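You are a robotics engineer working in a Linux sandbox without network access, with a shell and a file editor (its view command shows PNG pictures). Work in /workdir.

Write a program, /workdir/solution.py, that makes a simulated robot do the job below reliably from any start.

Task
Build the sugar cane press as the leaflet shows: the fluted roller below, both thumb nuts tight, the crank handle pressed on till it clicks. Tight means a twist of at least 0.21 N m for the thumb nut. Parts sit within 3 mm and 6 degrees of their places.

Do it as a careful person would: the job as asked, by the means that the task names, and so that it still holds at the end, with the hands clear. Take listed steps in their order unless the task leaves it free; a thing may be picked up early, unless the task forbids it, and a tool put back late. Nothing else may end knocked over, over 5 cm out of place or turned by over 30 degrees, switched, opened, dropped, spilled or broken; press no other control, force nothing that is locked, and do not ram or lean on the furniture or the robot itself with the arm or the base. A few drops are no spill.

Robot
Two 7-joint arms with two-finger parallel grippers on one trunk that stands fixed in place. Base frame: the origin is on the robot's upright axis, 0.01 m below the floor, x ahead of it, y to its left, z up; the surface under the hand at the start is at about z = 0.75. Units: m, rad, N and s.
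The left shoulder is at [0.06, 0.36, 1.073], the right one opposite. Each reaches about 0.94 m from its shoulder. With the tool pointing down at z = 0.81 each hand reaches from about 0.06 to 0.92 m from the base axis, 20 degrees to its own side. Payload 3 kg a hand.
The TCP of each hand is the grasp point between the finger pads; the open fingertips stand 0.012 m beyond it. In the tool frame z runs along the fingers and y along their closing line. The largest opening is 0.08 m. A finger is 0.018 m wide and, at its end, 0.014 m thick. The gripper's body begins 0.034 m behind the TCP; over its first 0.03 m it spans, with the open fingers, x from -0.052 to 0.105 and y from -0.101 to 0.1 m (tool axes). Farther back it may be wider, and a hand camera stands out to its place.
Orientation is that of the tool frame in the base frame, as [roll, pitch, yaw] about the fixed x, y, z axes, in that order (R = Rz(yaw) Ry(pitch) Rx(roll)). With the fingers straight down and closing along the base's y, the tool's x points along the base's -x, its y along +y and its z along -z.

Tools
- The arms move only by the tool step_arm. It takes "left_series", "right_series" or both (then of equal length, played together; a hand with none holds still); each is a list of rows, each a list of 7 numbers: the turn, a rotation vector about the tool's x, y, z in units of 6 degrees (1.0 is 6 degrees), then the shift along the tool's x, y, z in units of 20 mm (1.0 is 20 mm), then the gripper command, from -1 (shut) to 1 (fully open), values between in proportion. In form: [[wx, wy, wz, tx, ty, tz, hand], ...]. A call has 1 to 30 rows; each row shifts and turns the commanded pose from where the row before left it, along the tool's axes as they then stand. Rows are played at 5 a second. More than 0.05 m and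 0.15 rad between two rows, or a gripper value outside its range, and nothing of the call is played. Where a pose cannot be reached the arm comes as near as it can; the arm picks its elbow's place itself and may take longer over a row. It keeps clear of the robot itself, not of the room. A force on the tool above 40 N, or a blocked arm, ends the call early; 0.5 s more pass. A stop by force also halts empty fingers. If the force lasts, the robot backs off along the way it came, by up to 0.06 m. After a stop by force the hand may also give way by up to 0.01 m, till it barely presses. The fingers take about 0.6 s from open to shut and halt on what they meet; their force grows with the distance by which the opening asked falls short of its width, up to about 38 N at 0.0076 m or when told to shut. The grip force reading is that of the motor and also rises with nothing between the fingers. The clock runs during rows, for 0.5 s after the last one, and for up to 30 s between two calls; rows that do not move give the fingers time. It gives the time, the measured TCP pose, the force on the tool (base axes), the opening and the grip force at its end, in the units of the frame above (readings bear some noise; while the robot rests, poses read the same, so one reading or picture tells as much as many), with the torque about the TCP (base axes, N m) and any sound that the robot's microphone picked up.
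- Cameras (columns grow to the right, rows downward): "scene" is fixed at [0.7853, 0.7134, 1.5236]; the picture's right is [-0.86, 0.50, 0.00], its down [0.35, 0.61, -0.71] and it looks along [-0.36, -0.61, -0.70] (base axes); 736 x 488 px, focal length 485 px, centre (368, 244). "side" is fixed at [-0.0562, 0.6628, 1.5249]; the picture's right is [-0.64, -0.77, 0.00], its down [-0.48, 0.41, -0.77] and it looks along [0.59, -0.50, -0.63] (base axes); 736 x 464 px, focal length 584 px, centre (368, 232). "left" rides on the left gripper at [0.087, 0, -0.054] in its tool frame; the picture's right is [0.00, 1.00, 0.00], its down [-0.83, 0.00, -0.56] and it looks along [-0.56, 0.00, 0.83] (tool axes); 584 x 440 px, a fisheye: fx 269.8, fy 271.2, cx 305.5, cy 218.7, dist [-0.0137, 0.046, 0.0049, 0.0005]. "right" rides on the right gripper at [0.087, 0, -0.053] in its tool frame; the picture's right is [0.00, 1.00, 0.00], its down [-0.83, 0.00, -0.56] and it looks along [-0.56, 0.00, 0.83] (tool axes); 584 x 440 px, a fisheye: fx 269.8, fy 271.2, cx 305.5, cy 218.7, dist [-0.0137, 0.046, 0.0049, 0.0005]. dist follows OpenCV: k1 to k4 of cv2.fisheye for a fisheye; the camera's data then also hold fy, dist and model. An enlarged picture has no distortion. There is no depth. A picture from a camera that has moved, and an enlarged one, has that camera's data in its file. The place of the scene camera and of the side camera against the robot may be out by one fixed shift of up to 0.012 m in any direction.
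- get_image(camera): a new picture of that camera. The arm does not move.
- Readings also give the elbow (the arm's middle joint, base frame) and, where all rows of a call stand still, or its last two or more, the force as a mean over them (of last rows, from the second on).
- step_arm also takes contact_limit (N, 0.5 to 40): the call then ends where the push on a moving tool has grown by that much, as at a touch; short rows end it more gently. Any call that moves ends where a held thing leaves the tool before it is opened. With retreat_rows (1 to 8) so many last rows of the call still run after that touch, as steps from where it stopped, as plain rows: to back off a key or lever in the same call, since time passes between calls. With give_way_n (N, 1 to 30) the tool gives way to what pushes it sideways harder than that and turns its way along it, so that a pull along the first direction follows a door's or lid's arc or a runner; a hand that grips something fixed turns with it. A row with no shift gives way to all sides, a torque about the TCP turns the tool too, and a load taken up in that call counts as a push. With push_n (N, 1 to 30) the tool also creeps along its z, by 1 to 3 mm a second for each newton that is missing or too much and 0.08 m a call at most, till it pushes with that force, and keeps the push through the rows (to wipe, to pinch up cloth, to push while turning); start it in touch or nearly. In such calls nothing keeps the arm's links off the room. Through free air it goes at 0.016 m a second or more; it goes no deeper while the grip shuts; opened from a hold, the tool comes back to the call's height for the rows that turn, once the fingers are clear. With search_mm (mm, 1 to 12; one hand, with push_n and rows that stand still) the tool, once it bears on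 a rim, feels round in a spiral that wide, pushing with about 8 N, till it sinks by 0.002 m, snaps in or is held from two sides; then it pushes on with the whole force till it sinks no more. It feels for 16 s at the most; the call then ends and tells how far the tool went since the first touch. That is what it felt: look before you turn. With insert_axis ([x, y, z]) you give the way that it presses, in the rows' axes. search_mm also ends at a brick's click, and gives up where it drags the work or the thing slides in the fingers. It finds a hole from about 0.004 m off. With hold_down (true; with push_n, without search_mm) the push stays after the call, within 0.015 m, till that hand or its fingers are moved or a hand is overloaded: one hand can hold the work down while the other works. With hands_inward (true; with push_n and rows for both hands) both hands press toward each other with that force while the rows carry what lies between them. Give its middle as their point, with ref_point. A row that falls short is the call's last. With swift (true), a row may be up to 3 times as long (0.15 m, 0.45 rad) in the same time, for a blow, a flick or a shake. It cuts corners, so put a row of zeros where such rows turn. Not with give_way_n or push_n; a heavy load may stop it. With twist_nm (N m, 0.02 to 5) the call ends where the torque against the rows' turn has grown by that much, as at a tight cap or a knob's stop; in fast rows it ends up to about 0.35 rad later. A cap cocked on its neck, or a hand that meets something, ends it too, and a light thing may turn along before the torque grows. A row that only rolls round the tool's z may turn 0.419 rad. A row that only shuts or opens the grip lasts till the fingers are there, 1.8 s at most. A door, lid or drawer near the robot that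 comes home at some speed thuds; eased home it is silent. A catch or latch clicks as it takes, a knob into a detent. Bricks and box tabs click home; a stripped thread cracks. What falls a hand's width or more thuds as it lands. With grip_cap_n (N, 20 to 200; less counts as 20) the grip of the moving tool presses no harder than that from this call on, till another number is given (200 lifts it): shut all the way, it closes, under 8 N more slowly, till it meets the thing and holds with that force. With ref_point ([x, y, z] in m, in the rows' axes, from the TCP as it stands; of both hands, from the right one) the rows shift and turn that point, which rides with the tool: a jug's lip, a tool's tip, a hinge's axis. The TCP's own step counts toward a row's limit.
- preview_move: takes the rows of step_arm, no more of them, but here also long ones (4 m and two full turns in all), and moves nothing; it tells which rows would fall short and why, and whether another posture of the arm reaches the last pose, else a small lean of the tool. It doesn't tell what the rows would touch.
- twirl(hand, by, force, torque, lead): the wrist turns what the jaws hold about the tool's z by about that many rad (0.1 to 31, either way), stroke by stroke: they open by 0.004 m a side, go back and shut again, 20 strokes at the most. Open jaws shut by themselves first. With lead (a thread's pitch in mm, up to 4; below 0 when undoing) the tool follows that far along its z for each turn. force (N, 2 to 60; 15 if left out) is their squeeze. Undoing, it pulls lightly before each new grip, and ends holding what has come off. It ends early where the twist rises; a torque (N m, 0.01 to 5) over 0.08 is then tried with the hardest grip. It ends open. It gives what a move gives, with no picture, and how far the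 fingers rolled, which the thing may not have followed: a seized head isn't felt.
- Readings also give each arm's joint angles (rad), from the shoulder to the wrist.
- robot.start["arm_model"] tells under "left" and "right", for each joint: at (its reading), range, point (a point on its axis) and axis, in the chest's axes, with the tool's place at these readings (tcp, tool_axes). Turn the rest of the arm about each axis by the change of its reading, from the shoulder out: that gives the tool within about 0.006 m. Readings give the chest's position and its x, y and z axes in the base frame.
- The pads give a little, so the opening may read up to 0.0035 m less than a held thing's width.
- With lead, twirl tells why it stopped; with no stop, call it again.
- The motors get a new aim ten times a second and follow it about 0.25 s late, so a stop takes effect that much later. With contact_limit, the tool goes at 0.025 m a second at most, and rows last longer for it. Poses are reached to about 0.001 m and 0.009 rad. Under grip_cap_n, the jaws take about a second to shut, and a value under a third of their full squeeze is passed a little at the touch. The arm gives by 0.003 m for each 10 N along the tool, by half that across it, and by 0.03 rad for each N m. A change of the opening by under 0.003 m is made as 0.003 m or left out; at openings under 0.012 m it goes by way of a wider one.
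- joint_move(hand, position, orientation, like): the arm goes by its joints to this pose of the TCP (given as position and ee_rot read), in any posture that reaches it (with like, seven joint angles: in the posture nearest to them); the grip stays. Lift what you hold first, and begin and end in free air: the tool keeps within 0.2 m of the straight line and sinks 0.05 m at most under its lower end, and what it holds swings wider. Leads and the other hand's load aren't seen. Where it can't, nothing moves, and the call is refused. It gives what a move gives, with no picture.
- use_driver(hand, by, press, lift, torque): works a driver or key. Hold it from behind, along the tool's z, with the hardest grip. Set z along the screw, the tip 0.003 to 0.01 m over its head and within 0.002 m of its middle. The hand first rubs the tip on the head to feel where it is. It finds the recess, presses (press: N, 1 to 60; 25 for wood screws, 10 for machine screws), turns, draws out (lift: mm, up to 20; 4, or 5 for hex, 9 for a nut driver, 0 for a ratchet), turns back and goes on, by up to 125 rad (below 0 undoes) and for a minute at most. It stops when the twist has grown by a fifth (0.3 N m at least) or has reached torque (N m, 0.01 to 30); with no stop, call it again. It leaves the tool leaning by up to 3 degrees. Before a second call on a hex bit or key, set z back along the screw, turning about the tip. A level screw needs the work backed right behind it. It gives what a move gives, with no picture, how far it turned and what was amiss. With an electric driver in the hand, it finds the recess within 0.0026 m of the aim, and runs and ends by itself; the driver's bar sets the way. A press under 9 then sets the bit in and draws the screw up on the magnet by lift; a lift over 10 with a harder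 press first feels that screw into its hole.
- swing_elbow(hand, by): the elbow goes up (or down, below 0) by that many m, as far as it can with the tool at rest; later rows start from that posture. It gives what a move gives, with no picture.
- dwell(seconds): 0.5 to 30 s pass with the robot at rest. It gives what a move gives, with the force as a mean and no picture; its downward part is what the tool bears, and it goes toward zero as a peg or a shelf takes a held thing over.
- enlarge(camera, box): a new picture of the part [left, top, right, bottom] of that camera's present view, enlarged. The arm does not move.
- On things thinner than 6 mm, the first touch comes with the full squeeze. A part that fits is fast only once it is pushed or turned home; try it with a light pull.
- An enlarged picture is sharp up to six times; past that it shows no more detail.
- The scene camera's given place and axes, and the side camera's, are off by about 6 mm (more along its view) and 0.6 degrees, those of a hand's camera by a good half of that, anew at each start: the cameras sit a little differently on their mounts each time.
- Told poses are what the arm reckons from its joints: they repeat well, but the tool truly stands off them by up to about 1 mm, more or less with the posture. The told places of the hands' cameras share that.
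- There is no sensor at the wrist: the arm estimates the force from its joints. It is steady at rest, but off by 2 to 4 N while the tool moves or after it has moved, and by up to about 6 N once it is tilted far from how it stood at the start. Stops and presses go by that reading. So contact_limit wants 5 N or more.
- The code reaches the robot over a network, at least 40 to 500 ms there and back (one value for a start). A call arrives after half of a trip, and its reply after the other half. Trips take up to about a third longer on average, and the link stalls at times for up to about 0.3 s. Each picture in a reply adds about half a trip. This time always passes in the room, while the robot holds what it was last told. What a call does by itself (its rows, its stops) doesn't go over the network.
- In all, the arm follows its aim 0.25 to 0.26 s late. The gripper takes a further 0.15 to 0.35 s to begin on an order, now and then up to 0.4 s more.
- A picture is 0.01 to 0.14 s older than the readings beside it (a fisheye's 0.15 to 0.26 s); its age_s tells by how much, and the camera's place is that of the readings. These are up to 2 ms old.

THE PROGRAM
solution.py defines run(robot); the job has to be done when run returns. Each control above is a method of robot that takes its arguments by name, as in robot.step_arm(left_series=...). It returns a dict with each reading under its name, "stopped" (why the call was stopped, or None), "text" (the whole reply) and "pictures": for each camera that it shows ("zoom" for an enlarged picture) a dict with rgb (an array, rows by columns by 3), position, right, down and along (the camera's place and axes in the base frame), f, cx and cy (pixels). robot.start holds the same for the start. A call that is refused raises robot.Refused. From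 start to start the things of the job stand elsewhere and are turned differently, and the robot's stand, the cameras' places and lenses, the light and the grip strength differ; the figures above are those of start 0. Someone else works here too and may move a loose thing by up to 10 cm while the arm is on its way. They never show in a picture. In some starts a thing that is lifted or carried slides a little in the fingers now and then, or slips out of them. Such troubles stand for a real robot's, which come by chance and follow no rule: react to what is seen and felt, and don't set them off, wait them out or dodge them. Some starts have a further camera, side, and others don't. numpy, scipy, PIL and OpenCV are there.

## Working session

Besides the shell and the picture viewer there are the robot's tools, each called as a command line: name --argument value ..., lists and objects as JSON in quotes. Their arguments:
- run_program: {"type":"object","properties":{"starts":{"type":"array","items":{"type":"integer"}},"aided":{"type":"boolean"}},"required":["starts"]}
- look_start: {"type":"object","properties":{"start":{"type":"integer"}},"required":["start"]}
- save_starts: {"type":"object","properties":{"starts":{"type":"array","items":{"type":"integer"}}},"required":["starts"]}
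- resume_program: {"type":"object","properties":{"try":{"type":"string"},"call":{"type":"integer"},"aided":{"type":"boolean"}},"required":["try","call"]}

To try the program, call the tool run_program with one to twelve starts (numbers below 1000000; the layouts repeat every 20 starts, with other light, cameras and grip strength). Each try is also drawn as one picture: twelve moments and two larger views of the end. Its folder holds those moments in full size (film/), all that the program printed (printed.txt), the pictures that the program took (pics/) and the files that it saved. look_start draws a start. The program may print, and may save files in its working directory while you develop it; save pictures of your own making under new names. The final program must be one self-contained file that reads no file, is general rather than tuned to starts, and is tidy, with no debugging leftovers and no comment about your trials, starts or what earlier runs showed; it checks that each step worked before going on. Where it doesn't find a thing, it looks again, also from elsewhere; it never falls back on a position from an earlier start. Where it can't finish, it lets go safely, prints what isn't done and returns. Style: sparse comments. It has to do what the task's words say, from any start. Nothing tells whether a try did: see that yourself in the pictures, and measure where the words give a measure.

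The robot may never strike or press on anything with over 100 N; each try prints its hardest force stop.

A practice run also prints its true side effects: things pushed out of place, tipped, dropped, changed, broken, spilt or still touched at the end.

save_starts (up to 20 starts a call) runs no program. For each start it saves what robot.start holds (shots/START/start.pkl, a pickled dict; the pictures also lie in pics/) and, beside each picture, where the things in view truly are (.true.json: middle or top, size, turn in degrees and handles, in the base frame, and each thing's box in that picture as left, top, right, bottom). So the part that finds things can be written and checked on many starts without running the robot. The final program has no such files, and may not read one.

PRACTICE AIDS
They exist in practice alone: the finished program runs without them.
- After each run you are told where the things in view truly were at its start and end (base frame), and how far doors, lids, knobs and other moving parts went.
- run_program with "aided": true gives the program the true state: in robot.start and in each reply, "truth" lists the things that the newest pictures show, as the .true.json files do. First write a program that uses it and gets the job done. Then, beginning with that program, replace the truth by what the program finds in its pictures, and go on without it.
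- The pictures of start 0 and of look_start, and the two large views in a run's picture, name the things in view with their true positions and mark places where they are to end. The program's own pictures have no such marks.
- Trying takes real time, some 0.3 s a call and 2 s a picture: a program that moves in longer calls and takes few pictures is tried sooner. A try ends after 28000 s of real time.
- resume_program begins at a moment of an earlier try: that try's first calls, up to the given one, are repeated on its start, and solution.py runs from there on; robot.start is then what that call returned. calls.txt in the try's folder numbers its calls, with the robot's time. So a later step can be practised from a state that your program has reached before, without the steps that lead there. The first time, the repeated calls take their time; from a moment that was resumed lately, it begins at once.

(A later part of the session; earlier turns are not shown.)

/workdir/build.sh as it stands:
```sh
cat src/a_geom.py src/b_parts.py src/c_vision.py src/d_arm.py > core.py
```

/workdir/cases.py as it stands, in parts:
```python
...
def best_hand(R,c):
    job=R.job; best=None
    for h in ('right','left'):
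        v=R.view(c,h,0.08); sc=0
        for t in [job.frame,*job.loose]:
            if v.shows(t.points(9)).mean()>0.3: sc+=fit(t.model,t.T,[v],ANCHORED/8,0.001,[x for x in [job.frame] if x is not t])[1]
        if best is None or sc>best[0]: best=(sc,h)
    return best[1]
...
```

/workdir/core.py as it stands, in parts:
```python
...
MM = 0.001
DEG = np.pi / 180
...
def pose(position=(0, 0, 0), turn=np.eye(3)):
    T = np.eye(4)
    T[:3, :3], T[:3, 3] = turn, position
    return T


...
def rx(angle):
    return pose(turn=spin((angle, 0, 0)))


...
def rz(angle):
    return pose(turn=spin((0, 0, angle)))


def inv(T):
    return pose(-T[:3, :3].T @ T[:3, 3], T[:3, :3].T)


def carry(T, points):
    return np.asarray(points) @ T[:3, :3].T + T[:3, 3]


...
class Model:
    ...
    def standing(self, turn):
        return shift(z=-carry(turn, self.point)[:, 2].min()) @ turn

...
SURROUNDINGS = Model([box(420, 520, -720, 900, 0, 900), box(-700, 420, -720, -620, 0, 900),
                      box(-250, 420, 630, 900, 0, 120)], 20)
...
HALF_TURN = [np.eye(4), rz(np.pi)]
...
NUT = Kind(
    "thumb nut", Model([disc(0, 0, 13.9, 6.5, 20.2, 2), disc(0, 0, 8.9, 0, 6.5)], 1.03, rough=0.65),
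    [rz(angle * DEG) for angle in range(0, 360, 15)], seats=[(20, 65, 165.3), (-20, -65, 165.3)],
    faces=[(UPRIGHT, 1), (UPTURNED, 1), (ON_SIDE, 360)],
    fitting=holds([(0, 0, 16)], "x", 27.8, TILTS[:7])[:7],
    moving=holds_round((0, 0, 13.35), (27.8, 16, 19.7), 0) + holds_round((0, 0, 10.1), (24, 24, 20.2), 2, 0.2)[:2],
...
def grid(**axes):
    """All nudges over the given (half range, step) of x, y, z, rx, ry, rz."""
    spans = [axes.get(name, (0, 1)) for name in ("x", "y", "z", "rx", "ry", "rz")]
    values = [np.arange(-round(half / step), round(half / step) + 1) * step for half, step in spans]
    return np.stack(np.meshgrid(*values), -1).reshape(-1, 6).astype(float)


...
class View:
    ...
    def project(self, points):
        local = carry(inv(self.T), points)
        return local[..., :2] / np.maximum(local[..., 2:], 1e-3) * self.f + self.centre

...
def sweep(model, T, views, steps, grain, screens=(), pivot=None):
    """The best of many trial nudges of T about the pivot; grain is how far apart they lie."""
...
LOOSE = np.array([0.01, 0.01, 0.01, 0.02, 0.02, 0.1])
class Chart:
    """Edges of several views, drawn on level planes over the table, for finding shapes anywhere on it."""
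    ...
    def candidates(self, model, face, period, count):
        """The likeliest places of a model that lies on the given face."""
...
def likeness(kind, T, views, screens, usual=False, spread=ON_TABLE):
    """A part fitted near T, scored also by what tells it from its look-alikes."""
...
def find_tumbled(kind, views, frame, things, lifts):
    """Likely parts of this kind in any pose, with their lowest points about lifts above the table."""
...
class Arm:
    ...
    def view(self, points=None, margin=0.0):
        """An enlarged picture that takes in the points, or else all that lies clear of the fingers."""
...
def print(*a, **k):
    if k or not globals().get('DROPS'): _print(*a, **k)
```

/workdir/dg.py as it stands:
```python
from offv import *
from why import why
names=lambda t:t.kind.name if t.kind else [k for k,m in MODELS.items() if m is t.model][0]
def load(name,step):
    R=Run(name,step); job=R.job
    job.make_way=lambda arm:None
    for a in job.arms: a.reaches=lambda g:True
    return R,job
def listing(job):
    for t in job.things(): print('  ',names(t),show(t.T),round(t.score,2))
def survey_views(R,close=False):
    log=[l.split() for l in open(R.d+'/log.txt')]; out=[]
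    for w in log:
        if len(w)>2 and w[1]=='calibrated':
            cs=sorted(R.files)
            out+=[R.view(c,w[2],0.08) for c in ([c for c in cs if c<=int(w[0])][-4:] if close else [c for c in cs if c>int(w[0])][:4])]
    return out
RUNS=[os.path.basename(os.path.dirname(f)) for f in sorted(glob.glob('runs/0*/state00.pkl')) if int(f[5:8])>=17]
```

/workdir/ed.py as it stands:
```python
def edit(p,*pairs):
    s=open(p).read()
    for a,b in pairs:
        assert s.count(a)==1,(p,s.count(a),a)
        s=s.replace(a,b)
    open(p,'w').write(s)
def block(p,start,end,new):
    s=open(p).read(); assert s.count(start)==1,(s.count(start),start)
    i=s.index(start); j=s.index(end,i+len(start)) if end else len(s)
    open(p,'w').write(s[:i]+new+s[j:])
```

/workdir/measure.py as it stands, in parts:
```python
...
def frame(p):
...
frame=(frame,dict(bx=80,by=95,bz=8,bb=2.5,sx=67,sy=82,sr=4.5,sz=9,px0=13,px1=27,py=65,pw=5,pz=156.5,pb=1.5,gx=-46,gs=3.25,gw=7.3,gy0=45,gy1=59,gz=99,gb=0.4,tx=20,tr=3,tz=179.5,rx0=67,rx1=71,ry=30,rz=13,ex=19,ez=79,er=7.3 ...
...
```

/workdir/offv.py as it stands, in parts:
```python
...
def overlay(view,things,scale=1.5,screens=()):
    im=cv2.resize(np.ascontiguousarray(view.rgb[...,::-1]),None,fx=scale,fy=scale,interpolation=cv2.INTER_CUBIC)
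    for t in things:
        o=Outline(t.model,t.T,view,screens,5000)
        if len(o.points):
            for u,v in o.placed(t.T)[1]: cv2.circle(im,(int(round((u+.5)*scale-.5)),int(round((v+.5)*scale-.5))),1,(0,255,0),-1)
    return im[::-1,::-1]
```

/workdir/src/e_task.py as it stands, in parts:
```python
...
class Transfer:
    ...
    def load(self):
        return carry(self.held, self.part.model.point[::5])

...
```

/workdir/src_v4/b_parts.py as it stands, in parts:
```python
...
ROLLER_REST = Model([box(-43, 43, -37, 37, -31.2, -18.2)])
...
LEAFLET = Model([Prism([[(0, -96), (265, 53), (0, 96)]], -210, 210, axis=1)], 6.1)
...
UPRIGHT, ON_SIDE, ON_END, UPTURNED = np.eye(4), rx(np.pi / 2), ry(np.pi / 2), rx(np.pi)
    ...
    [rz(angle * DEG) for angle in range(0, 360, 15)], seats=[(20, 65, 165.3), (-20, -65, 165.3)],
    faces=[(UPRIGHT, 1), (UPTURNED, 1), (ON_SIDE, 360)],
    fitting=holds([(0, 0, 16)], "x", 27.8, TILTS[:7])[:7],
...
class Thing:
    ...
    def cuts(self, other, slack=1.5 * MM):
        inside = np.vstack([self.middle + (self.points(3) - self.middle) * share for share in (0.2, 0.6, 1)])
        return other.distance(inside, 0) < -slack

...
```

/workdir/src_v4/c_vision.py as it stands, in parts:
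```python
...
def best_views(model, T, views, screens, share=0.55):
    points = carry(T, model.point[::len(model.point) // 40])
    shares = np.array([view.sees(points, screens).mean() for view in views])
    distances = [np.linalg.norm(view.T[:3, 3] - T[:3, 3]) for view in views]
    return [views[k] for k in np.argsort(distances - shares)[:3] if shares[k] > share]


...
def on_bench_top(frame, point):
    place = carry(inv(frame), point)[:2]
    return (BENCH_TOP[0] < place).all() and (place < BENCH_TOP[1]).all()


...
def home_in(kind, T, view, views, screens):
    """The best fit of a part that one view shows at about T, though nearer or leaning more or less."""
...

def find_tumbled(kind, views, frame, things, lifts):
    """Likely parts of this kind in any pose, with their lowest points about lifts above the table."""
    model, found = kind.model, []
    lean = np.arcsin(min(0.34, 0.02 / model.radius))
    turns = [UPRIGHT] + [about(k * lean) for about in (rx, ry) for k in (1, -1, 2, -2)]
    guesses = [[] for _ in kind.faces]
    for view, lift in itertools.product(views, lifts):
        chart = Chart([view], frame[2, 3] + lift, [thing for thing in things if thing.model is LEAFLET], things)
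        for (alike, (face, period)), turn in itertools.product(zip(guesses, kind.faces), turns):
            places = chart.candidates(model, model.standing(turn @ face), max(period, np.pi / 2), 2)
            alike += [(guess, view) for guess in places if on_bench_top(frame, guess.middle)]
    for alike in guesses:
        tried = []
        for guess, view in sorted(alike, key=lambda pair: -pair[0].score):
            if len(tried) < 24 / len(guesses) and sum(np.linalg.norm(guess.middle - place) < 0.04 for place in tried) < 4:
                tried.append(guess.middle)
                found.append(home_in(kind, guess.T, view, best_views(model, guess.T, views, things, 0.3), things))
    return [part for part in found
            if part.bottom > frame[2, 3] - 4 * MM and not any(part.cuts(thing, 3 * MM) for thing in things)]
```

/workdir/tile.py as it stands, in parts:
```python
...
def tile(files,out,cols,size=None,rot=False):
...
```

```bash
cd /workdir && cat > t14.py <<'EOF'
from cases import *
ims=[]
R,job=load('031_start148',9); job.loose=[p for p in job.loose if p.kind is not NUT]
V=[R.view(c,'right',0.08) for c in (344,347,350)]; near=R.view(331,'right',0.08)
things=[x for x in job.things() if x.model is not SURROUNDINGS]
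g=Chart([V[0]],job.table,[],things).candidates(NUT.model,NUT.faces[2][0],2*np.pi,3)[0]
def crop(v,t):
    im=overlay(v,[t],4)[::-1,::-1]; u,w=(v.project(t.middle)*4).astype(int); return im[w-200:w+200,u-200:u+200]
for S in HALF_TURN:
    T=pose(g.middle)@S@pose(-g.middle)@g.T
    T=sweep(NUT.model,T,V,grid(x=(0.006,0.001),y=(0.006,0.001),rz=(20*DEG,4*DEG)),0.002)
    p=likeness(NUT,T,V,things,spread=LOOSE); print(p.score,p.middle-g.middle,np.arccos(p.T[2,2])/DEG)
    q=likeness(NUT,p.T,[near],things,spread=LOOSE); print(q.score)
    ims+=[crop(v,p) for v in V]+[cv2.resize(overlay(near,[q],1),(400,400),interpolation=cv2.INTER_AREA)]
tile(ims,'pics/m2.png',4)
EOF
python3 t14.py
```

```text
0.7513554685228809 [-0.  0. -0.] 90.39081352872974
0.742179130304238
0.5467159118893627 [ 0.   -0.01 -0.  ] 90.73286477886788
0.4722937825264039
```

View /workdir/pics/m2.png

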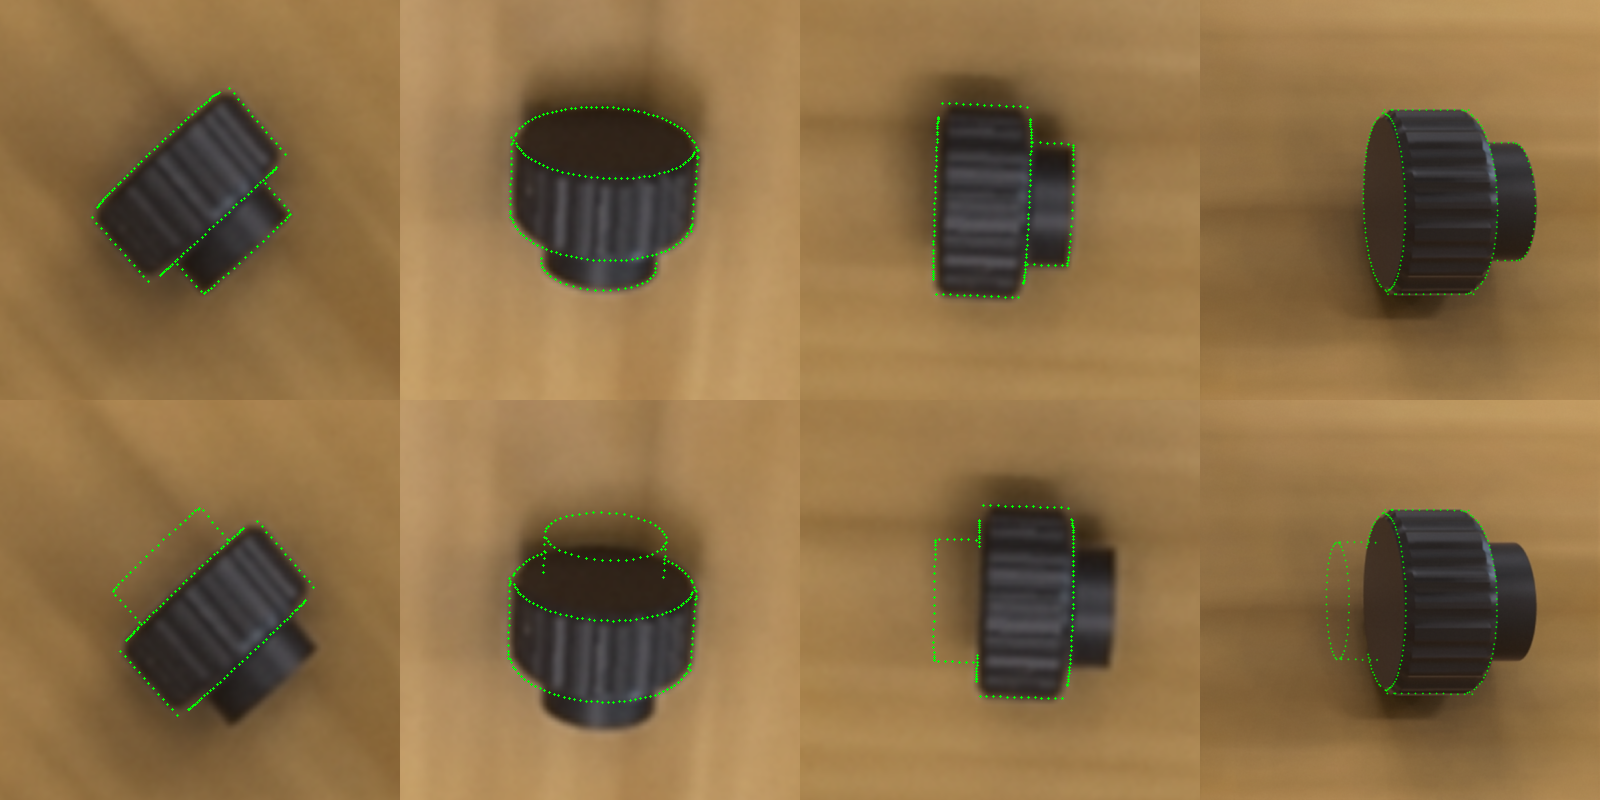

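```bash
cd /workdir && cat > t15.py <<'EOF'
from cases import *
R,job=load('031_start148',9); job.loose=[p for p in job.loose if p.kind is not NUT]
V=[R.view(c,'right',0.08) for c in (344,347,350)]
things=[x for x in job.things() if x.model is not SURROUNDINGS]
hi=core.home_in
def spy(kind,T,view,views,screens):
    p=hi(kind,T,view,views,screens); d=lambda T:((carry(inv(job.frame.T)@T,kind.model.middle)/MM).round(),round(np.arccos(T[2,2].clip(-1,1))/DEG),round(np.arctan2(T[1,2],T[0,2])/DEG))
    print(d(T),len(views),'->',d(p.T),round(p.score,2),round((p.bottom-job.table)/MM,1)); return p
core.home_in=spy
find_tumbled(NUT,V,job.frame.T,things,[0.002])
EOF
python3 t15.py
```

```text
(array([-139.,  228.,   15.]), 40, -90) 3 -> (array([-139.,  228.,    9.]), 10, -140) 0.45 -2.3
(array([-140.,  225.,   15.]), 20, 45) 3 -> (array([-140.,  227.,   10.]), 8, -70) 0.49 -0.9
(array([-139.,  227.,   15.]), 20, -99) 3 -> (array([-139.,  228.,   10.]), 10, -140) 0.47 -1.6
(array([-139.,  225.,   15.]), 20, 108) 3 -> (array([-139.,  228.,   10.]), 8, -127) 0.46 -1.7
(array([-229.,   99.,   15.]), 40, 0) 3 -> (array([-237.,   93.,   -6.]), 24, 27) 0.1 -19.1
(array([-226.,   97.,   15.]), 20, 162) 3 -> (array([-236.,   94.,  -11.]), 10, -93) 0.11 -22.7
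(array([-79.,  91.,  15.]), 20, 18) 3 -> (array([-65.,  80.,   4.]), 34, 127) 0.24 -9.2
(array([-79.,  91.,  15.]), 20, 162) 3 -> (array([-61.,  76.,  -3.]), 56, -174) 0.04 -16.5
(array([-139.,  227.,   19.]), 140, -90) 3 -> (array([-140.,  227.,   16.]), 174, 16) 0.37 4.9
(array([-139.,  228.,   16.]), 160, -90) 3 -> (array([-139.,  227.,   17.]), 176, -45) 0.41 6.2
(array([-140.,  224.,   19.]), 140, 72) 3 -> (array([-141.,  228.,   16.]), 161, 0) 0.4 2.1
(array([-139.,  228.,   16.]), 160, -117) 3 -> (array([-139.,  228.,   16.]), 171, -129) 0.41 4.3
(array([-229.,   97.,   16.]), 160, 54) 3 -> (array([-236.,   93.,   -0.]), 144, 93) 0.08 -16.4
(array([-229.,   99.,   16.]), 160, -36) 3 -> (array([-236.,   94.,    1.]), 138, 93) 0.09 -16.2
(array([-77.,  91.,  16.]), 160, -9) 3 -> (array([-66.,  80.,   5.]), 130, -39) 0.03 -12.0
(array([-229.,   97.,   16.]), 160, 90) 3 -> (array([-236.,   93.,    1.]), 132, 90) 0.09 -15.7
(array([-139.,  228.,   15.]), 50, -90) 3 -> (array([-139.,  228.,    9.]), 9, -148) 0.44 -2.4
(array([-139.,  227.,   19.]), 130, -90) 3 -> (array([-140.,  227.,   16.]), 168, 7) 0.37 3.3
(array([-139.,  228.,   16.]), 70, -90) 3 -> (array([-139.,  228.,    9.]), 10, -143) 0.46 -2.2
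(array([-140.,  224.,   18.]), 110, 54) 3 -> (array([-141.,  227.,   16.]), 159, -3) 0.42 1.9
(array([-79.,  91.,  19.]), 130, 81) 3 -> (array([-59.,  80.,   6.]), 141, 63) 0.21 -10.9
```

```bash
cd /workdir && grep -A9 -E 'stop cost .* width 0.0278' runs/0[123]*/log.txt | grep -E 'plan|gripped|in hand|put down|STOP' | cut -c1-220; grep -h -A5 -E 'cost .* width 0.0278' runs/031_start148/log.txt | grep gripped;  grep SLID runs/0[23]*/log.txt | cut -c1-200; grep -E '^ *32[0-7] ' runs/031_start148/calls.txt | cut -c1-200
```

```text
runs/031_start140/log.txt: 527   plan right stop cost 3.00 width 0.027800000000000002 [ 612. -151.  772.   13.    6.    0.   32.] [338. 198. 768. -45.  -3.  -0.  94.]
runs/031_start140/log.txt- 536   gripped [-0.27 -0.14  0.02  0.05 -0.16  0.13] width 28.7 35.9
runs/031_start140/log.txt- 538 STOP step_arm stopped in row 15 (right hand): the held thing left the tool; the commanded pose is now the measured one
runs/031_start140/log.txt- 557   plan right  cost 0.74 width 0.027800000000000002 [ 440. -176.  765.  -14.    7.    0.   52.] [498. -61. 929. -22.  -2.  -0.  94.]
runs/031_start148/log.txt: 311   plan right stop cost 3.17 width 0.027800000000000002 [ 598. -228.  767.   45.    5.    0.  -83.] [440. 107. 767. -45.  -2.  -0.  93.]
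runs/031_start148/log.txt- 320   gripped [-0.44  0.55 -0.92  0.37  0.17  0.03] width 26.5 27.6
runs/031_start148/log.txt- 324   in hand 0.07 [-0.08  0.26 -0.39  0.01  0.03  0.01]  0.1 [-11.52   0.13  -5.91   0.   -14.02   0.01]
runs/031_start148/log.txt- 326   put down [-0.02 -0.05 10.05 -0.1  -0.13  0.11]
runs/031_start148/log.txt- 328   plan right  cost 0.42 width 0.027800000000000002 [440. 102. 763.  -0.   0.   0. 183.] [ 573. -177.  928.    0.    0.    0.   93.]
 276   gripped [-0.22  0.19 -0.15 -0.06 -0.05  0.06] width 27.3 28.0
 320   gripped [-0.44  0.55 -0.92  0.37  0.17  0.03] width 26.5 27.6
runs/020_start105/log.txt: 176   in hand 0.62 [ 0.26  0.69 -1.11  0.   -0.51 -0.14] SLID 0.79 [ 0.26  0.71 -1.16 -0.   -0.03 -0.04]
runs/020_start112/log.txt: 174   in hand 0.33 [ 0.56 -0.19  1.48  0.02  0.63  0.54] SLID 0.5 [ 0.16  0.26  5.35 -0.01  1.69  0.74]
runs/020_start112/log.txt: 199   in hand 0.42 [-0.59  0.48  0.08  0.11 -0.1   0.13] SLID 0.84 [-0.84  0.46  3.61  0.02 -1.01  0.27]
runs/020_start112/log.txt: 279   in hand 0.83 [-0.46  0.18  0.64 -0.01  0.07 -0.03] SLID 0.93 [ 0.49  0.16  0.6  -0.03 -0.03  0.02]
runs/021_start106/log.txt: 486   in hand 0.34 [ 0.22 -0.02  0.02  0.14  0.39 -0.38] SLID 0.58 [ 0.97  0.56  4.35 -0.66 -2.05  0.71]
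runs/021_start110/log.txt:  74   in hand 0.82 [ 0.17 -0.1  -0.57 -0.05 -0.41  0.65] SLID 0.92 [ 0.74  0.33 -1.16 -0.3   0.36 -0.18]
runs/021_start114/log.txt:  73   in hand 0.83 [-1.37 -0.03  0.24 -0.06 -0.76 -0.1 ] SLID 0.9 [-0.49 -0.02 -0.45 -0.06 -0.   -0.12]
runs/023_start110/log.txt: 390   in hand 0.45 [ 0.36  0.13  1.21  0.01 -0.54 -0.11] SLID 0.75 [-4.34 -0.33  8.59 -0.04 -1.74  0.28]
runs/023_start110/log.txt: 394   in hand 0.88 [ 0.76  0.21  1.59 -0.07  0.54 -0.44] SLID 0.95 [ 2.18  0.33  3.13 -0.15  1.57 -0.45]
runs/026_start110/log.txt: 406   in hand 0.67 [-1.28  0.16  1.61 -0.15  0.91 -0.24] SLID 0.87 [ 1.4   0.07  0.42 -0.03  0.07 -0.13]
runs/030_start120/log.txt: 397   in hand 0.64 [-2.24 -0.18  0.92  0.25  0.29  0.38] SLID 0.82 [-1.11 -0.15 -0.5   0.25  2.17  0.43]
runs/030_start120/log.txt: 400   in hand 0.85 [ 1.45  0.52 -0.39 -0.04  0.51 -0.15] SLID 0.92 [ 3.21  0.57 -1.53  0.    1.41 -0.12]
runs/030_start121/log.txt: 199   in hand 0.22 [-0.12 -0.15  0.03 -0.18  0.02  0.13] SLID 0.85 [ 0.06 -0.63 -5.   -0.21 -1.38  0.43]
runs/030_start128/log.txt: 443   in hand 0.13 [-0.12 -0.23  0.49  0.    0.11  0.09] SLID 0.21 [  7.61   0.12   6.6   -0.02 -14.47  -0.32]
runs/030_start128/log.txt: 589   in hand 0.43 [ 0.5   0.07 -0.64  0.    0.54 -0.22] SLID 0.64 [-1.02 -0.16  5.06  0.    8.08  0.29]
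runs/030_start133/log.txt:  70   in hand 0.13 [0.25 0.58 0.73 0.09 0.08 0.09] SLID 0.77 [ 7.16  0.63  9.78 -0.44  3.32  0.28]
runs/030_start135/log.txt: 728   in hand 0.06 [ 0.46 -0.12 -0.17  0.02 -0.11  0.05] SLID 0.16 [-3.53 -0.22  8.25  0.04  0.06 -0.15]
runs/030_start136/log.txt:  70   in hand 0.36 [-0.89  0.28  0.56 -0.07 -0.75  0.07] SLID 0.78 [-3.3   0.82 -5.26  0.12 -9.86 -0.86]
runs/030_start138/log.txt:1306   in hand 0.1 [ 0.52  0.12  0.17 -0.03 -0.02  0.07] SLID 0.28 [ 4.82  0.2   7.09 -0.14  5.87  0.13]
runs/031_start140/log.txt:  93   in hand 0.31 [ 0.44  0.38  1.13 -0.01 -0.29  0.03] SLID 0.87 [0.95 0.14 3.74 0.01 2.2  0.21]
runs/031_start140/log.txt: 181   in hand 0.17 [ 0.22  0.52  0.1   0.01  0.05 -0.14] SLID 0.74 [-0.66  0.12  6.44  0.02  0.48 -0.24]
runs/031_start144/log.txt:  90   in hand 0.66 [-0.49 -0.08  0.52  0.01  0.31  0.28] SLID 0.73 [-1.83 -0.05  0.62  0.01 -0.42  0.1 ]
runs/031_start152/log.txt:  68   in hand 0.85 [-0.58 -0.07 -0.54 -0.01 -0.33  0.06] SLID 0.92 [ 0.   -0.04 -0.99 -0.07  0.12  0.05]
runs/031_start154/log.txt: 192   in hand 0.75 [ 0.17 -0.09  0.85  0.12 -0.62 -0.08] SLID 0.88 [-0.29 -0.09  1.76  0.07  0.08 -0.17]
runs/031_start154/log.txt: 351   in hand 0.58 [ 0.53 -0.08 -0.31 -0.01  0.05  0.02] SLID 0.68 [-4.16 -0.13  5.86  0.05  9.71 -0.09]
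runs/031_start156/log.txt: 180   in hand 0.68 [-0.62 -0.23  1.01  0.1   0.36 -0.08] SLID 0.87 [-1.94 -0.22  1.99  0.01 -2.77 -0.09]
runs/031_start156/log.txt: 416   in hand 0.38 [-0.32  0.    0.35 -0.03 -0.02 -0.3 ] SLID 0.86 [-0.58 -0.09  4.08 -0.08  0.19  0.03]
320 705.4 s step_arm
321 706.0 s preview_move
322 712.6 s step_arm
323 719.1 s step_arm
324 719.2 s enlarge
325 720.1 s step_arm
326 722.1 s step_arm
327 723.7 s step_arm
```

```bash
cd /workdir && G='STEP|plan|carry|SLID|SETBACK|CHAOS|TRUE|FAILED|guess|found|gone|STOP|ELBOW|SOUND|PREVIEW|REFUSED|handover|hung|DONE'; grep -E "$G" runs/031_start140/log.txt | cut -c1-150 | awk '$1<70 && /found/ || ($1>190 && $1<386)'; echo; grep -B8 "isn't in its seat" runs/031_start140/log.txt | cut -c1-170; echo 152;  grep -B9 -A12 "STOP step_arm.*60 N" runs/031_start152/log.txt | cut -c1-200; echo 154; grep -B12 -A6 "REFUSED" runs/031_start154/log.txt | cut -c1-200
```

```text
  53   found juice pan [-144.7  285.1   -0.2   -0.     0.    90. ] 0.91
  53   found top bridge [ 64.1 239.8   0.8  -0.    0.   76.9] 0.88
  53   found feed plate [ 54.3 371.2   4.8  -0.1   0.  160.2] 0.82
  53   found thumb nut [-113.6 -366.8   -0.1   -0.    -0.    -5. ] 0.81
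  53   found tall block [-45.4 403.9  -0.2  -0.    0.   62.8] 0.78
  53   found thumb nut [  20.5 -151.4    1.    -0.    -0.    -5.5] 0.77
  53   found tall block [-175.8   92.8    0.5    0.     0.   109.8] 0.77
  53   found short block [ 51.5 481.8  -0.7  -0.   -0.  146.2] 0.74
  53   found short block [-146.3  159.3    0.9    0.     0.   110.2] 0.73
  53   found crank handle [-152.3 -199.1   13.5   -0.1   -0.1   21.8] 0.67
  53   found fluted roller [  22.5 -264.5   31.9    0.    -0.     1.4] 0.65
  53   found smooth roller [ 105.9 -261.5   32.2   -0.    -0.     2. ] 0.61
 200   carry 25 [40, 40, 40, 40, 40, 79, 175, 220, 214]
 214 STEP 6 short block 366.5 381
 214   plan left  cost 0.54 width 0.022 [528. 490. 773.   3.   6.   0. -29.] [518. -59. 907.  -1.   7.   0.   4.]
 222 SETBACK the short block isn't where it was seen
 232   guess short block 0.77 [ -2.1 433.4   0.6  -0.2   0.3 146.6]
 241   found short block [ -1.4 433.5  -0.4  -0.9  -0.9 146.9] 0.8
 241   plan left  cost 0.74 width 0.022 [478. 437. 773.   4.   5.   0. -29.] [ 518.  -59.  907.    1.   -7.    0. -176.]
 251   carry 39 [53, 81, 40, 40, 40, 41, 41, 42, 160, 199, 199, 198, 220]
 252 STOP step_arm stopped in row 18 (left hand): the held thing left the tool; the commanded pose is now the measured one
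 252 SETBACK the left hand didn't arrive (stopped in row 18 (left hand): the held thing left the tool; the commanded pose is now the measured one)
 262   guess short block 0.75 [-97.  306.    0.2  -0.7  -0.4 149.5]
 271   found short block [-96.9 305.6  -1.   -1.7   0.3 149.5] 0.8
 271   plan right  cost 0.37 width 0.022 [392. 303. 773.  -0.  -1.  -0. 154.] [518. -59. 907.   0.  -0.   0.   4.]
 284   carry 40 [40, 40, 40, 40, 40, 40, 40, 40, 40, 74, 125, 206, 220, 214]
 301 STEP 7 top bridge 554.1 564
 301   plan right  cost 0.30 width 0.014 [559. 250. 772.  -0.   0.   0. 171.] [513.   6. 930.   0.   0.   0.  94.]
 311   carry 23 [38, 38, 53, 136, 218, 218, 218, 218]
 312 STOP step_arm stopped in row 26 (right hand): the held thing left the tool; the commanded pose is now the measured one
 316 SETBACK the top bridge isn't in its seat
 325   guess top bridge 0.81 [-146.4  -37.4    2.8   -0.4    0.4   15. ]
 334   found top bridge [-146.2  -37.4    2.3   -0.3   -0.3   14.9] 0.92
 334   plan left  cost 0.52 width 0.014 [370. -43. 775.  -0.  -0.  -0. -71.] [513.   6. 930.  -0.  -0.  -0. -86.]
 347   carry 21 [39, 38, 79, 136, 195, 218, 218]
 361 STEP 8 thumb nut 679.1 676
 361   plan right  cost 0.51 width 0.027800000000000002 [ 545. -144.  765.   -0.   -0.   -0.   76.] [528.  72. 929.   0.   0.   0.  94.]
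 374   carry 28 [64, 66, 64, 56, 145, 165, 191, 209, 210, 213]
 375 STOP step_arm stopped in row 17 (right hand): the held thing left the tool; the commanded pose is now the measured one
 375 SETBACK the right hand didn't arrive (stopped in row 17 (right hand): the held thing left the tool; the commanded pose is now the measured one)
 385   guess thumb nut 0.53 [  89.6 -163.5    2.9  -10.7   -7.6   15.2]

 301 STEP 7 top bridge 554.1 564
 301   plan right  cost 0.30 width 0.014 [559. 250. 772.  -0.   0.   0. 171.] [513.   6. 930.   0.   0.   0.  94.]
 304   sighted 0.7 [-0.45  0.75  1.91  0.11  0.03  0.16]
 306   sighted 0.92 [ 0.2  -0.27  1.16 -0.06 -0.06 -0.02]
 310   gripped [ 0.35 -0.32 -0.44 -0.18 -0.01 -0.28] width 13.9 35.8
 311   carry 23 [38, 38, 53, 136, 218, 218, 218, 218]
 312 STOP step_arm stopped in row 26 (right hand): the held thing left the tool; the commanded pose is now the measured one
 316   seated 0.13 [-0.  -0.5 -0.  -0.  -0.   0. ] high 0.24 [-0.4  0.1 33.6  0.1  0.1 -0.4]
 316 SETBACK the top bridge isn't in its seat
152
 300   twirl 0.25 13.998 6 [ 0.23 -0.63 18.12] [-1.19 -0.39 -0.3 ]
 302 STOP twirl the twist at the wrist rose to the torque asked for
 302   twirl 0.25 9.739 5 [ 0.23 -0.63 17.12] [-1.17 -0.78 -1.36]
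 304 STOP twirl the twist at the wrist rose to the torque asked for
 304   twirl 0.36 0.035 2 [ 0.33 -0.73 14.62] [-0.29 -1.56 -0.75]
 307   seated 0.83 [ 0.1 -0.1 -0.   0.   0.   0. ] high 0.65 [-0.1 -0.   1.5  0.  -0.   0. ]
 307 STEP 9 thumb nut 764.1 702
 307   plan right  cost 1.46 width 0.027800000000000002 [ 514. -226.  754.   20.  -10.    0. -117.] [ 470. -158.  919.  -22.   -1.   -0.   92.]
 310   sighted 0.89 [-0.77 -0.59 -0.08  0.   -0.   -2.91]
 311 STOP step_arm stopped in row 21 (right hand): the force on the tool passed its limit at 60 N (the readings are from after the stop); the commanded pose is now the measured one
 311 SETBACK the right hand didn't arrive (stopped in row 21 (right hand): the force on the tool passed its limit at 60 N (the readings are from after the stop); the commanded pose is now the measured
 314   plan right  cost 1.53 width 0.027800000000000002 [ 513. -226.  754.   19.  -11.    0.   60.] [ 470. -158.  919.   22.    1.    0.   92.]
 317   sighted 0.87 [ 1.24  0.92  0.04 -0.01 -0.   -2.01]
 319   sighted 0.89 [ 0.06  0.05  0.19 -0.01  0.   -2.42]
 323   gripped [-0.14 -0.76  0.18  0.08 -0.13 -0.06] width 26.9 29.3
 325   carry 23 [30, 37, 30, 30, 30, 118, 210, 210]
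 328   in hand 0.74 [ 0.68 -0.38 -0.74  0.01  0.65 -0.02]  0.69 [-3.96 -0.13  5.82 -0.06 11.75  0.12]
 328   frame 0.84 [ 0.45  0.26  0.27 -0.02  0.02  0.02]
 331   in hand 0.72 [ 0.22  0.33  0.11  0.    0.52 -0.01]  0.76 [-3.14  0.15  5.59  0.01 11.64 -0.02]
 331   frame 0.82 [ 0.1   0.22 -0.01 -0.01  0.01  0.04]
 332   settled [-0.2  0.2 19.1  0.2 -0.1  0.2] [-0.6 -2.2 -2. ]
 333   lowered [ 0.  -0.3  6.3  0.2 -0.2  0.2] [-0.3 -2.2 -1.6] wanted 1
154
 330   twirl 0.36 0.017 2 [ 0.17 -0.28 14.43] [-2.66  0.19  0.11]
 333   seated 0.88 [ 0.3  0.2 -0.   0.   0.   0. ] high 0.88 [ 0.1  0.2  0.2 -0.1  0.1  0. ]
 333 STEP 9 thumb nut 828.0 754
 333   plan right  cost 0.73 width 0.027800000000000002 [ 372. -375.  766.    0.   22.    0.  179.] [ 549. -264.  930.   22.   -2.    0.   84.]
 337   sighted 0.95 [ 0.3  -0.87 -0.13 -0.01 -0.01  0.3 ]
 339   sighted 0.9 [ 0.13  0.03  0.04  0.   -0.02  2.38]
 343   gripped [-0.12 -0.16  0.32  0.1  -0.2   0.1 ] width 26.9 30.1
 344   carry 30 [30, 30, 31, 31, 31, 31, 31, 59, 190, 210]
 348   in hand 0.68 [ 0.51  0.25 -1.08  0.02  0.53 -0.03]  0.68 [-3.71  0.05  4.58  0.07  9.76 -0.15]
 348   frame 0.82 [ 0.07 -0.25  0.36 -0.01 -0.04  0.01]
 351   in hand 0.58 [ 0.53 -0.08 -0.31 -0.01  0.05  0.02] SLID 0.68 [-4.16 -0.13  5.86  0.05  9.71 -0.09]
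 351   frame 0.8 [-0.1  -0.24  0.21 -0.01 -0.02 -0.  ]
 352 REFUSED step_arm row 1 steps farther than a row can; nothing moved
 352 SETBACK step_arm was refused: row 1 steps farther than a row can; nothing moved
 353   carry 26 [215, 215, 143, 68, 35, 35, 34, 33, 32]
 356   in hand 0.56 [ 0.09  0.09 -0.16  0.03 -0.1  -0.08]  0.49 [-1.94 -0.29  1.99  0.02  3.92 -0.06]
 358   put down [-0.19  0.52 -0.62  0.01 -0.12  0.09]
 363   plan right  cost 0.75 width 0.027800000000000002 [ 373. -376.  765.   -0.   22.    0.    1.] [ 549. -264.  930.  -22.    2.    0.   84.]
 366   sighted 0.93 [ 5.43  2.23 -0.03 -0.    0.    1.38]
```

```bash
cd /workdir && G='STEP|plan|carry|SLID|SETBACK|CHAOS|TRUE|FAILED|guess|found|gone|ELBOW|PREVIEW|REFUSED|handover|hung|DONE'; grep -E "$G" runs/031_start142/log.txt | cut -c1-130 | grep -vE 'carry|STEP' | head -70; for s in 154 156 158; do echo $s; grep -E 'SETBACK|guess|found|gone|stop cost' runs/031_start$s/log.txt | awk '$1>62' | cut -c1-130; done
```

```text
  54   found juice pan [-90.5 425.8   0.3   0.1   0.   88.4] 0.94
  54   found top bridge [-30.2 258.1   0.4   0.    0.  107.8] 0.92
  54   found thumb nut [128.9   6.9   0.3   0.   -0.   -2.4] 0.79
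  54   found crank handle [-121.1 -185.1   11.6    0.     0.   -19.3] 0.77
  54   found feed plate [106.8 324.2   6.5   0.   -0.  164.3] 0.76
  54   found thumb nut [-133.4   73.7   -0.3   -0.    -0.    -2.5] 0.74
  54   found short block [-154.1  310.1    1.3   -0.     0.   152.6] 0.73
  54   found fluted roller [  53.1 -209.    31.     0.    -0.   -29.2] 0.66
  54   found tall block [-161.5  -29.3   -0.5    0.1    0.   113.2] 0.65
  54   found tall block [ 80.5 141.5   0.7   0.   -0.  140.5] 0.58
  54   found smooth roller [ 126.8 -249.8   31.3    0.     0.   150.7] 0.53
  54   gone smooth roller 0.53
  54   guess smooth roller 0.24 [-102.9  412.    29.6    0.1    0.2   -1.1]
  67   gone smooth roller 0.5
  67   guess smooth roller 0.09 [  27.4 -179.5   81.6  -13.5    6.3    3.2]
  80   guess smooth roller 0.28 [-101.8  405.4   39.7   -1.     3.8   -0.7]
  93   guess smooth roller 0 False
 106   guess smooth roller 0.25 [ 52.4  86.3  48.    3.  -22.6  -0.6]
 119   guess smooth roller 0.14 [-233.8    2.8   24.7   -2.4  -34.3   -3.1]
 132   guess smooth roller 0.23 [-258.   174.3   34.    -8.    -4.2  173.2]
 132   gone tall block 0.6
 132   gone smooth roller 0.53
 132   guess short block 0.57 [ -8.8 167.9   2.8  -9.9  -7.9  71.8]
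 141   found short block [-12.4 168.4   1.3   1.    1.8  73.2] 0.7
 141   plan right  cost 0.77 width 0.003 [380. 253. 761.   0.   0.   0. 182.] [ 425. -117.  770.    0.    0.    0.   94.]
 167   plan right  cost 0.52 width 0.0474 [ 553. -312.  773.    0.   -0.    0.   65.] [ 488. -108.  821.    0.    0.    0.   94.]
 190   plan left  cost 0.39 width 0.022 [ 328. -143.  787.   13.    7.    0.  -63.] [ 483.  -36.  868.    1.  -14.    0. -176.]
 219   plan left stop cost 2.32 width 0.038 [ 558.   46.  786.   -0.   -0.   -0. -125.] [595.  68. 785.   0.   0.   0.  34.]
 236   plan right  cost 0.32 width 0.022 [595.  68. 788. -12.  -8.  -0. 124.] [ 492. -165.  868.   -1.   14.    0.    4.]
 272   guess smooth roller 0.34 [ 48.5 -31.9  54.4   6.6  30.4   3.3]
 284   gone smooth roller 0.53
 284   guess smooth roller 0.46 [40.4 -1.4 36.9  2.9 36.7  1.7]
 297   guess smooth roller 0.26 [60.2 25.6 43.9 -7.3 -9.3  1.3]
 310   guess smooth roller 0.45 [ 53.2  32.4  37.9 -13.   20.6  -1.3]
 323   guess smooth roller 0.38 [ 51.8  70.4  51.6 -33.8 -12.3   1. ]
 336   guess smooth roller 0.37 [ 53.8 -31.8  38.3 -14.6 -15.1  -0.3]
 349   guess smooth roller 0.25 [-259.7  185.6   30.    -9.4    4.4  177.8]
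 349 SETBACK no smooth roller is in sight
 351   plan right  cost 0.06 width 0.048 [ 632. -340.  775.    0.   -0.    0.   65.] [ 488. -100.  874.    0.    0.    0.   94.]
 373   plan right  cost 0.36 width 0.022 [313. 198. 767.  -0.   0.   0. 157.] [483. -36. 899.   0.  -0.   0.   4.]
 384 SETBACK the right hand didn't arrive (stopped in row 28 (right hand): the held thing left the tool; the commanded pose is now
 394   guess short block 0.76 [-150.8  217.     1.3    1.7    1.4    1. ]
 403   found short block [-151.   216.6    1.6    0.5    0.5    0.4] 0.82
 403   plan right  cost 0.48 width 0.022 [321. 104. 767.  -0.   7.   0.   5.] [483. -36. 899.  -1.   7.   0.   4.]
 428   plan left  cost 0.55 width 0.022 [ 463.   67.  767.    6.    0.    0. -103.] [ 492. -165.  899.    1.   -7.    0. -176.]
 456   plan right  cost 0.30 width 0.014 [440. 155. 766.   0.  -0.   0. 202.] [ 488. -100.  922.    0.    0.    0.   94.]
 471 SETBACK the right hand didn't arrive (stopped in row 13 (right hand): the held thing left the tool; the commanded pose is now
 481   guess top bridge 0.94 [  0.6 205.9   1.6  -0.3   0.2  98.9]
 490   found top bridge [  0.6 206.2   1.5  -0.    0.   99. ] 0.92
 490   plan right  cost 0.30 width 0.014 [473. 105. 766.  -0.  -0.  -0. 193.] [ 488. -100.  922.    0.    0.    0.   94.]
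 515   plan right  cost 0.73 width 0.027800000000000002 [615. -85. 756.  13.  18.   0. 145.] [503. -34. 921.  22.   2.   0.  94.]
 573   plan right  cost 0.74 width 0.027800000000000002 [348. -37. 756.  11.  19.   0. -30.] [ 473. -167.  921.  -22.   -2.   -0. 
 613   plan right  cost 0.72 width 0.005 [571. 231. 848.  -0.  -0.  -0.  78.] [ 442. -104.  896.    0.    0.    0.   94.]
 624 SETBACK the right hand didn't arrive (stopped in row 4 (right hand): the held thing left the tool; the commanded pose is now 
 636   guess feed plate 0.81 [110.5 333.4   6.1   0.7   0.7 164.6]
 645   found feed plate [110.5 333.7   7.3   0.1   0.5 164.7] 0.92
 645   plan left  cost 0.72 width 0.005 [573. 241. 847.  -0.   0.   0.  79.] [ 442. -104.  896.   -0.   -0.   -0.  -86.]
 671   plan left  cost 0.50 width 0.024 [ 416. -355.  755.   -7.    2.    0. -105.] [ 548. -241.  822.   -7.   -1.   -0.  -86.]
 708   hung 0.77 [ 0.94 -0.73  0.35  0.01  0.59 -0.02]
 711 DONE 1851.8 1752
154
 245 SETBACK the right hand didn't arrive (stopped in row 11 (right hand): the held thing left the tool; the commanded pose is now
 255   guess top bridge 0.93 [ -7.5 226.8  -0.5   0.3  -0.4  80.1]
 266   found top bridge [ -6.6 226.5  -0.3  -0.1  -0.2  80.3] 0.92
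 352 SETBACK step_arm was refused: row 1 steps farther than a row can; nothing moved
 419 SETBACK the left hand didn't arrive (stopped in row 23 (left hand): the held thing left the tool; the commanded pose is now t
 429   guess feed plate 0.97 [-119.5   71.1    7.9  -79.1   59.4   74.5]
 438   found feed plate [-119.5   70.6    7.9  -79.5   59.4   74.1] 0.96
156
 129 SETBACK the right hand didn't arrive (stopped in row 23 (right hand): the held thing left the tool; the commanded pose is now
 139   guess tall block 0.82 [ 94.4 163.5   9.4  81.8  44.   43.6]
 148   found tall block [ 94.2 163.4   9.6  81.9  43.3  44.4] 0.88
 148   plan right stop cost 3.54 width 0.022 [ 851. -124.  786.   -1.  -18.   -0.  175.] [573.  10. 787.  -1.  18.   0.   2.]
 189   plan left stop cost 3.60 width 0.014 [ 852.   38.  761.   -9.  -22.   -0. -202.] [548. 270. 762.  24.   1.   0. -88.]
 210   plan right stop cost 3.54 width 0.038 [815.   0. 755. -19. -31.  -0. -32.] [557.  18. 787. -54.  -2.  -0.  92.]
 241 SETBACK the right hand didn't arrive (stopped in row 5 (right hand): the held thing left the tool; the commanded pose is now 
 251   guess tall block 0.85 [-157.1  173.8   10.1   90.5   -1.3   -0.6]
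 260   found tall block [-157.3  173.7    9.6   89.6   -1.4   -0.7] 0.91
 260   plan right stop cost 3.38 width 0.038 [561. -23. 758.  36.   0.   0.  91.] [552.  19. 764. -46. -29.  -0. 122.]
 333 SETBACK the right hand didn't arrive (stopped in row 6 (right hand): the held thing left the tool; the commanded pose is now 
 343   guess short block 0.76 [-149.   -97.6   -0.9   -0.8    0.2   14.2]
 352   found short block [-149.   -97.6   -1.2   -0.5    0.4   14.2] 0.81
 363 SETBACK the right hand didn't arrive (stopped in row 21 (right hand): the held thing left the tool; the commanded pose is now
 373   guess short block 0.74 [-97.8 163.   -1.2  -0.6  -1.3  -1.6]
 382   found short block [-97.8 163.2  -1.5   0.2  -0.2  -1.2] 0.76
158
 220 SETBACK the right hand didn't arrive (stopped in row 8 (right hand): the held thing left the tool; the commanded pose is now 
 230   guess short block 0.74 [-175.6  113.6   -0.7   -0.3   -1.    14.3]
 239   found short block [-175.9  113.7   -1.1   -0.3   -0.3   14.5] 0.79
 274 SETBACK the top bridge isn't where it was seen
 284   guess top bridge 0.86 [ 74.7 201.4  -0.8  -0.4   0.3 128.5]
 293   found top bridge [ 74.9 201.6  -1.   -0.3   0.2 128.6] 0.84
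```

```bash
cd /workdir && cat > p2.py <<'EOF'
from ed import *
edit('src/b_parts.py',
('''faces=[(UPRIGHT, 1), (UPTURNED, 1), (ON_SIDE, 360)],''','''faces=[(UPRIGHT, 1), (UPTURNED, 1), (ON_SIDE, 360), (rx(54 * DEG), 360)],'''))
block('src/c_vision.py','def find_tumbled',None,'''def turn_over(kind, place, views, screens):
    """The best fit of a part at about this place, on any of its faces."""
    model, found = kind.model, []
    steps = grid(x=(0.006, 0.002), y=(0.006, 0.002), z=(0.008, 0.004), rz=(12 * DEG, 6 * DEG))
    for face, period in kind.faces:
        for yaw in np.arange(0, period - 0.01, 30 * DEG):
            T = pose(place) @ rz(yaw) @ pose(turn=face[:3, :3]) @ pose(-model.middle)
            found.append(likeness(kind, sweep(model, T, views, steps, 0.002, screens), views, screens, spread=LOOSE))
    return max(found, key=lambda part: part.score)


def find_tumbled(kind, views, frame, things, lifts):
    """Likely parts of this kind in any pose, with their lowest points about lifts above the table."""
    model, found = kind.model, []
    lean = np.arcsin(min(0.34, 0.02 / model.radius))
    turns = [UPRIGHT] + [about(k * lean) for about in (rx, ry) for k in (1, -1, 2, -2)]
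    guesses = [[] for _ in kind.faces]
    for view, lift in itertools.product(views, lifts):
        chart = Chart([view], frame[2, 3] + lift, [thing for thing in things if thing.model is LEAFLET], things)
        for (alike, (face, period)), turn in itertools.product(zip(guesses, kind.faces), turns):
            places = chart.candidates(model, model.standing(turn @ face), max(period, np.pi / 2), 2)
            alike += [(guess, view) for guess in places if on_bench_top(frame, guess.middle)]
    for alike in guesses:
        tried = []
        for guess, view in sorted(alike, key=lambda pair: -pair[0].score):
            if len(tried) < 24 / len(guesses) and sum(np.linalg.norm(guess.middle - place) < 0.04 for place in tried) < 4:
                tried.append(guess.middle)
                found.append(home_in(kind, guess.T, view, best_views(model, guess.T, views, things, 0.3), things))

    def possible(part):
        solid = [thing for thing in things if thing.model is not ROLLER_REST]
        return part.bottom > frame[2, 3] - 4 * MM and not any(part.cuts(thing, 3 * MM) for thing in solid)

    found, tried = sorted(filter(possible, found), key=lambda part: -part.score), []
    for part in found if model.radius < 0.04 else ():
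        if len(tried) < 3 and part.score > 0.3 and not any(map(part.overlaps, tried)):
            tried.append(turn_over(kind, part.middle, best_views(model, part.T, views, things, 0.3), things))
    return found + list(filter(possible, tried))
''')
EOF
python3 p2.py; python3 mk.py 12; cat > t13.py <<'EOF'
from cases import *
for name,step,cs in (('031_start148',9,(344,347,350)),('031_start148',9,(335,338,341)),('031_start140',9,(551,554,557)),('031_start140',9,(542,545,548)),('031_start140',9,(560,562)),('031_start140',8,(379,382,385)),('031_start140',8,(388,391,394)),('031_start140',8,(465,468,471))):
    R,job=load(name,step); job.loose=[p for p in job.loose if p.kind is not NUT]
    cs=[min(R.files,key=lambda x:abs(x-c)) for c in cs]
    V=[R.view(c,best_hand(R,cs[0]),0.08) for c in cs]; t=time.time()
    things=[x for x in job.things() if x.model is not SURROUNDINGS]
    F=sorted(find_tumbled(NUT,V,job.frame.T,things,[0.002]),key=lambda p:-p.score)
    print(name,cs,round(time.time()-t),*[(float(round(p.score,2)),(carry(inv(job.frame.T),p.middle)/MM).round().tolist(),round(np.arccos(p.T[2,2])/DEG)) for p in F[:3]])
EOF
python3 t13.py
```

```text
031_start148 [344, 347, 350] 10 (0.75, [-139.0, 230.0, 13.0], 89) (0.49, [-140.0, 227.0, 10.0], 8) (0.47, [-139.0, 228.0, 10.0], 10)
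031_start148 [335, 338, 341] 12 (0.7, [-139.0, 230.0, 13.0], 90) (0.57, [-139.0, 228.0, 9.0], 10) (0.57, [-139.0, 228.0, 9.0], 11)
031_start140 [551, 554, 557] 10 (0.67, [-86.0, -177.0, 14.0], 52) (0.61, [-86.0, -177.0, 11.0], 16) (0.61, [-86.0, -177.0, 11.0], 14)
031_start140 [542, 545, 548] 12 (0.74, [-86.0, -177.0, 15.0], 53) (0.7, [-86.0, -177.0, 11.0], 16) (0.7, [-86.0, -177.0, 11.0], 16)
031_start140 [560, 562] 5 (0.68, [-87.0, -177.0, 16.0], 53) (0.53, [-85.0, -175.0, 12.0], 21) (0.52, [-85.0, -175.0, 11.0], 23)
031_start140 [379, 382, 385] 12 (0.64, [89.0, -159.0, 16.0], 88) (0.53, [88.0, -162.0, 13.0], 13) (0.52, [88.0, -162.0, 13.0], 13)
031_start140 [388, 391, 394] 10 (0.71, [89.0, -158.0, 16.0], 89) (0.5, [88.0, -161.0, 12.0], 7) (0.49, [88.0, -161.0, 13.0], 9)
031_start140 [465, 468, 471] 14 (0.87, [-114.0, -318.0, 11.0], 8) (0.87, [-114.0, -318.0, 11.0], 9) (0.87, [-114.0, -318.0, 11.0], 9)
```

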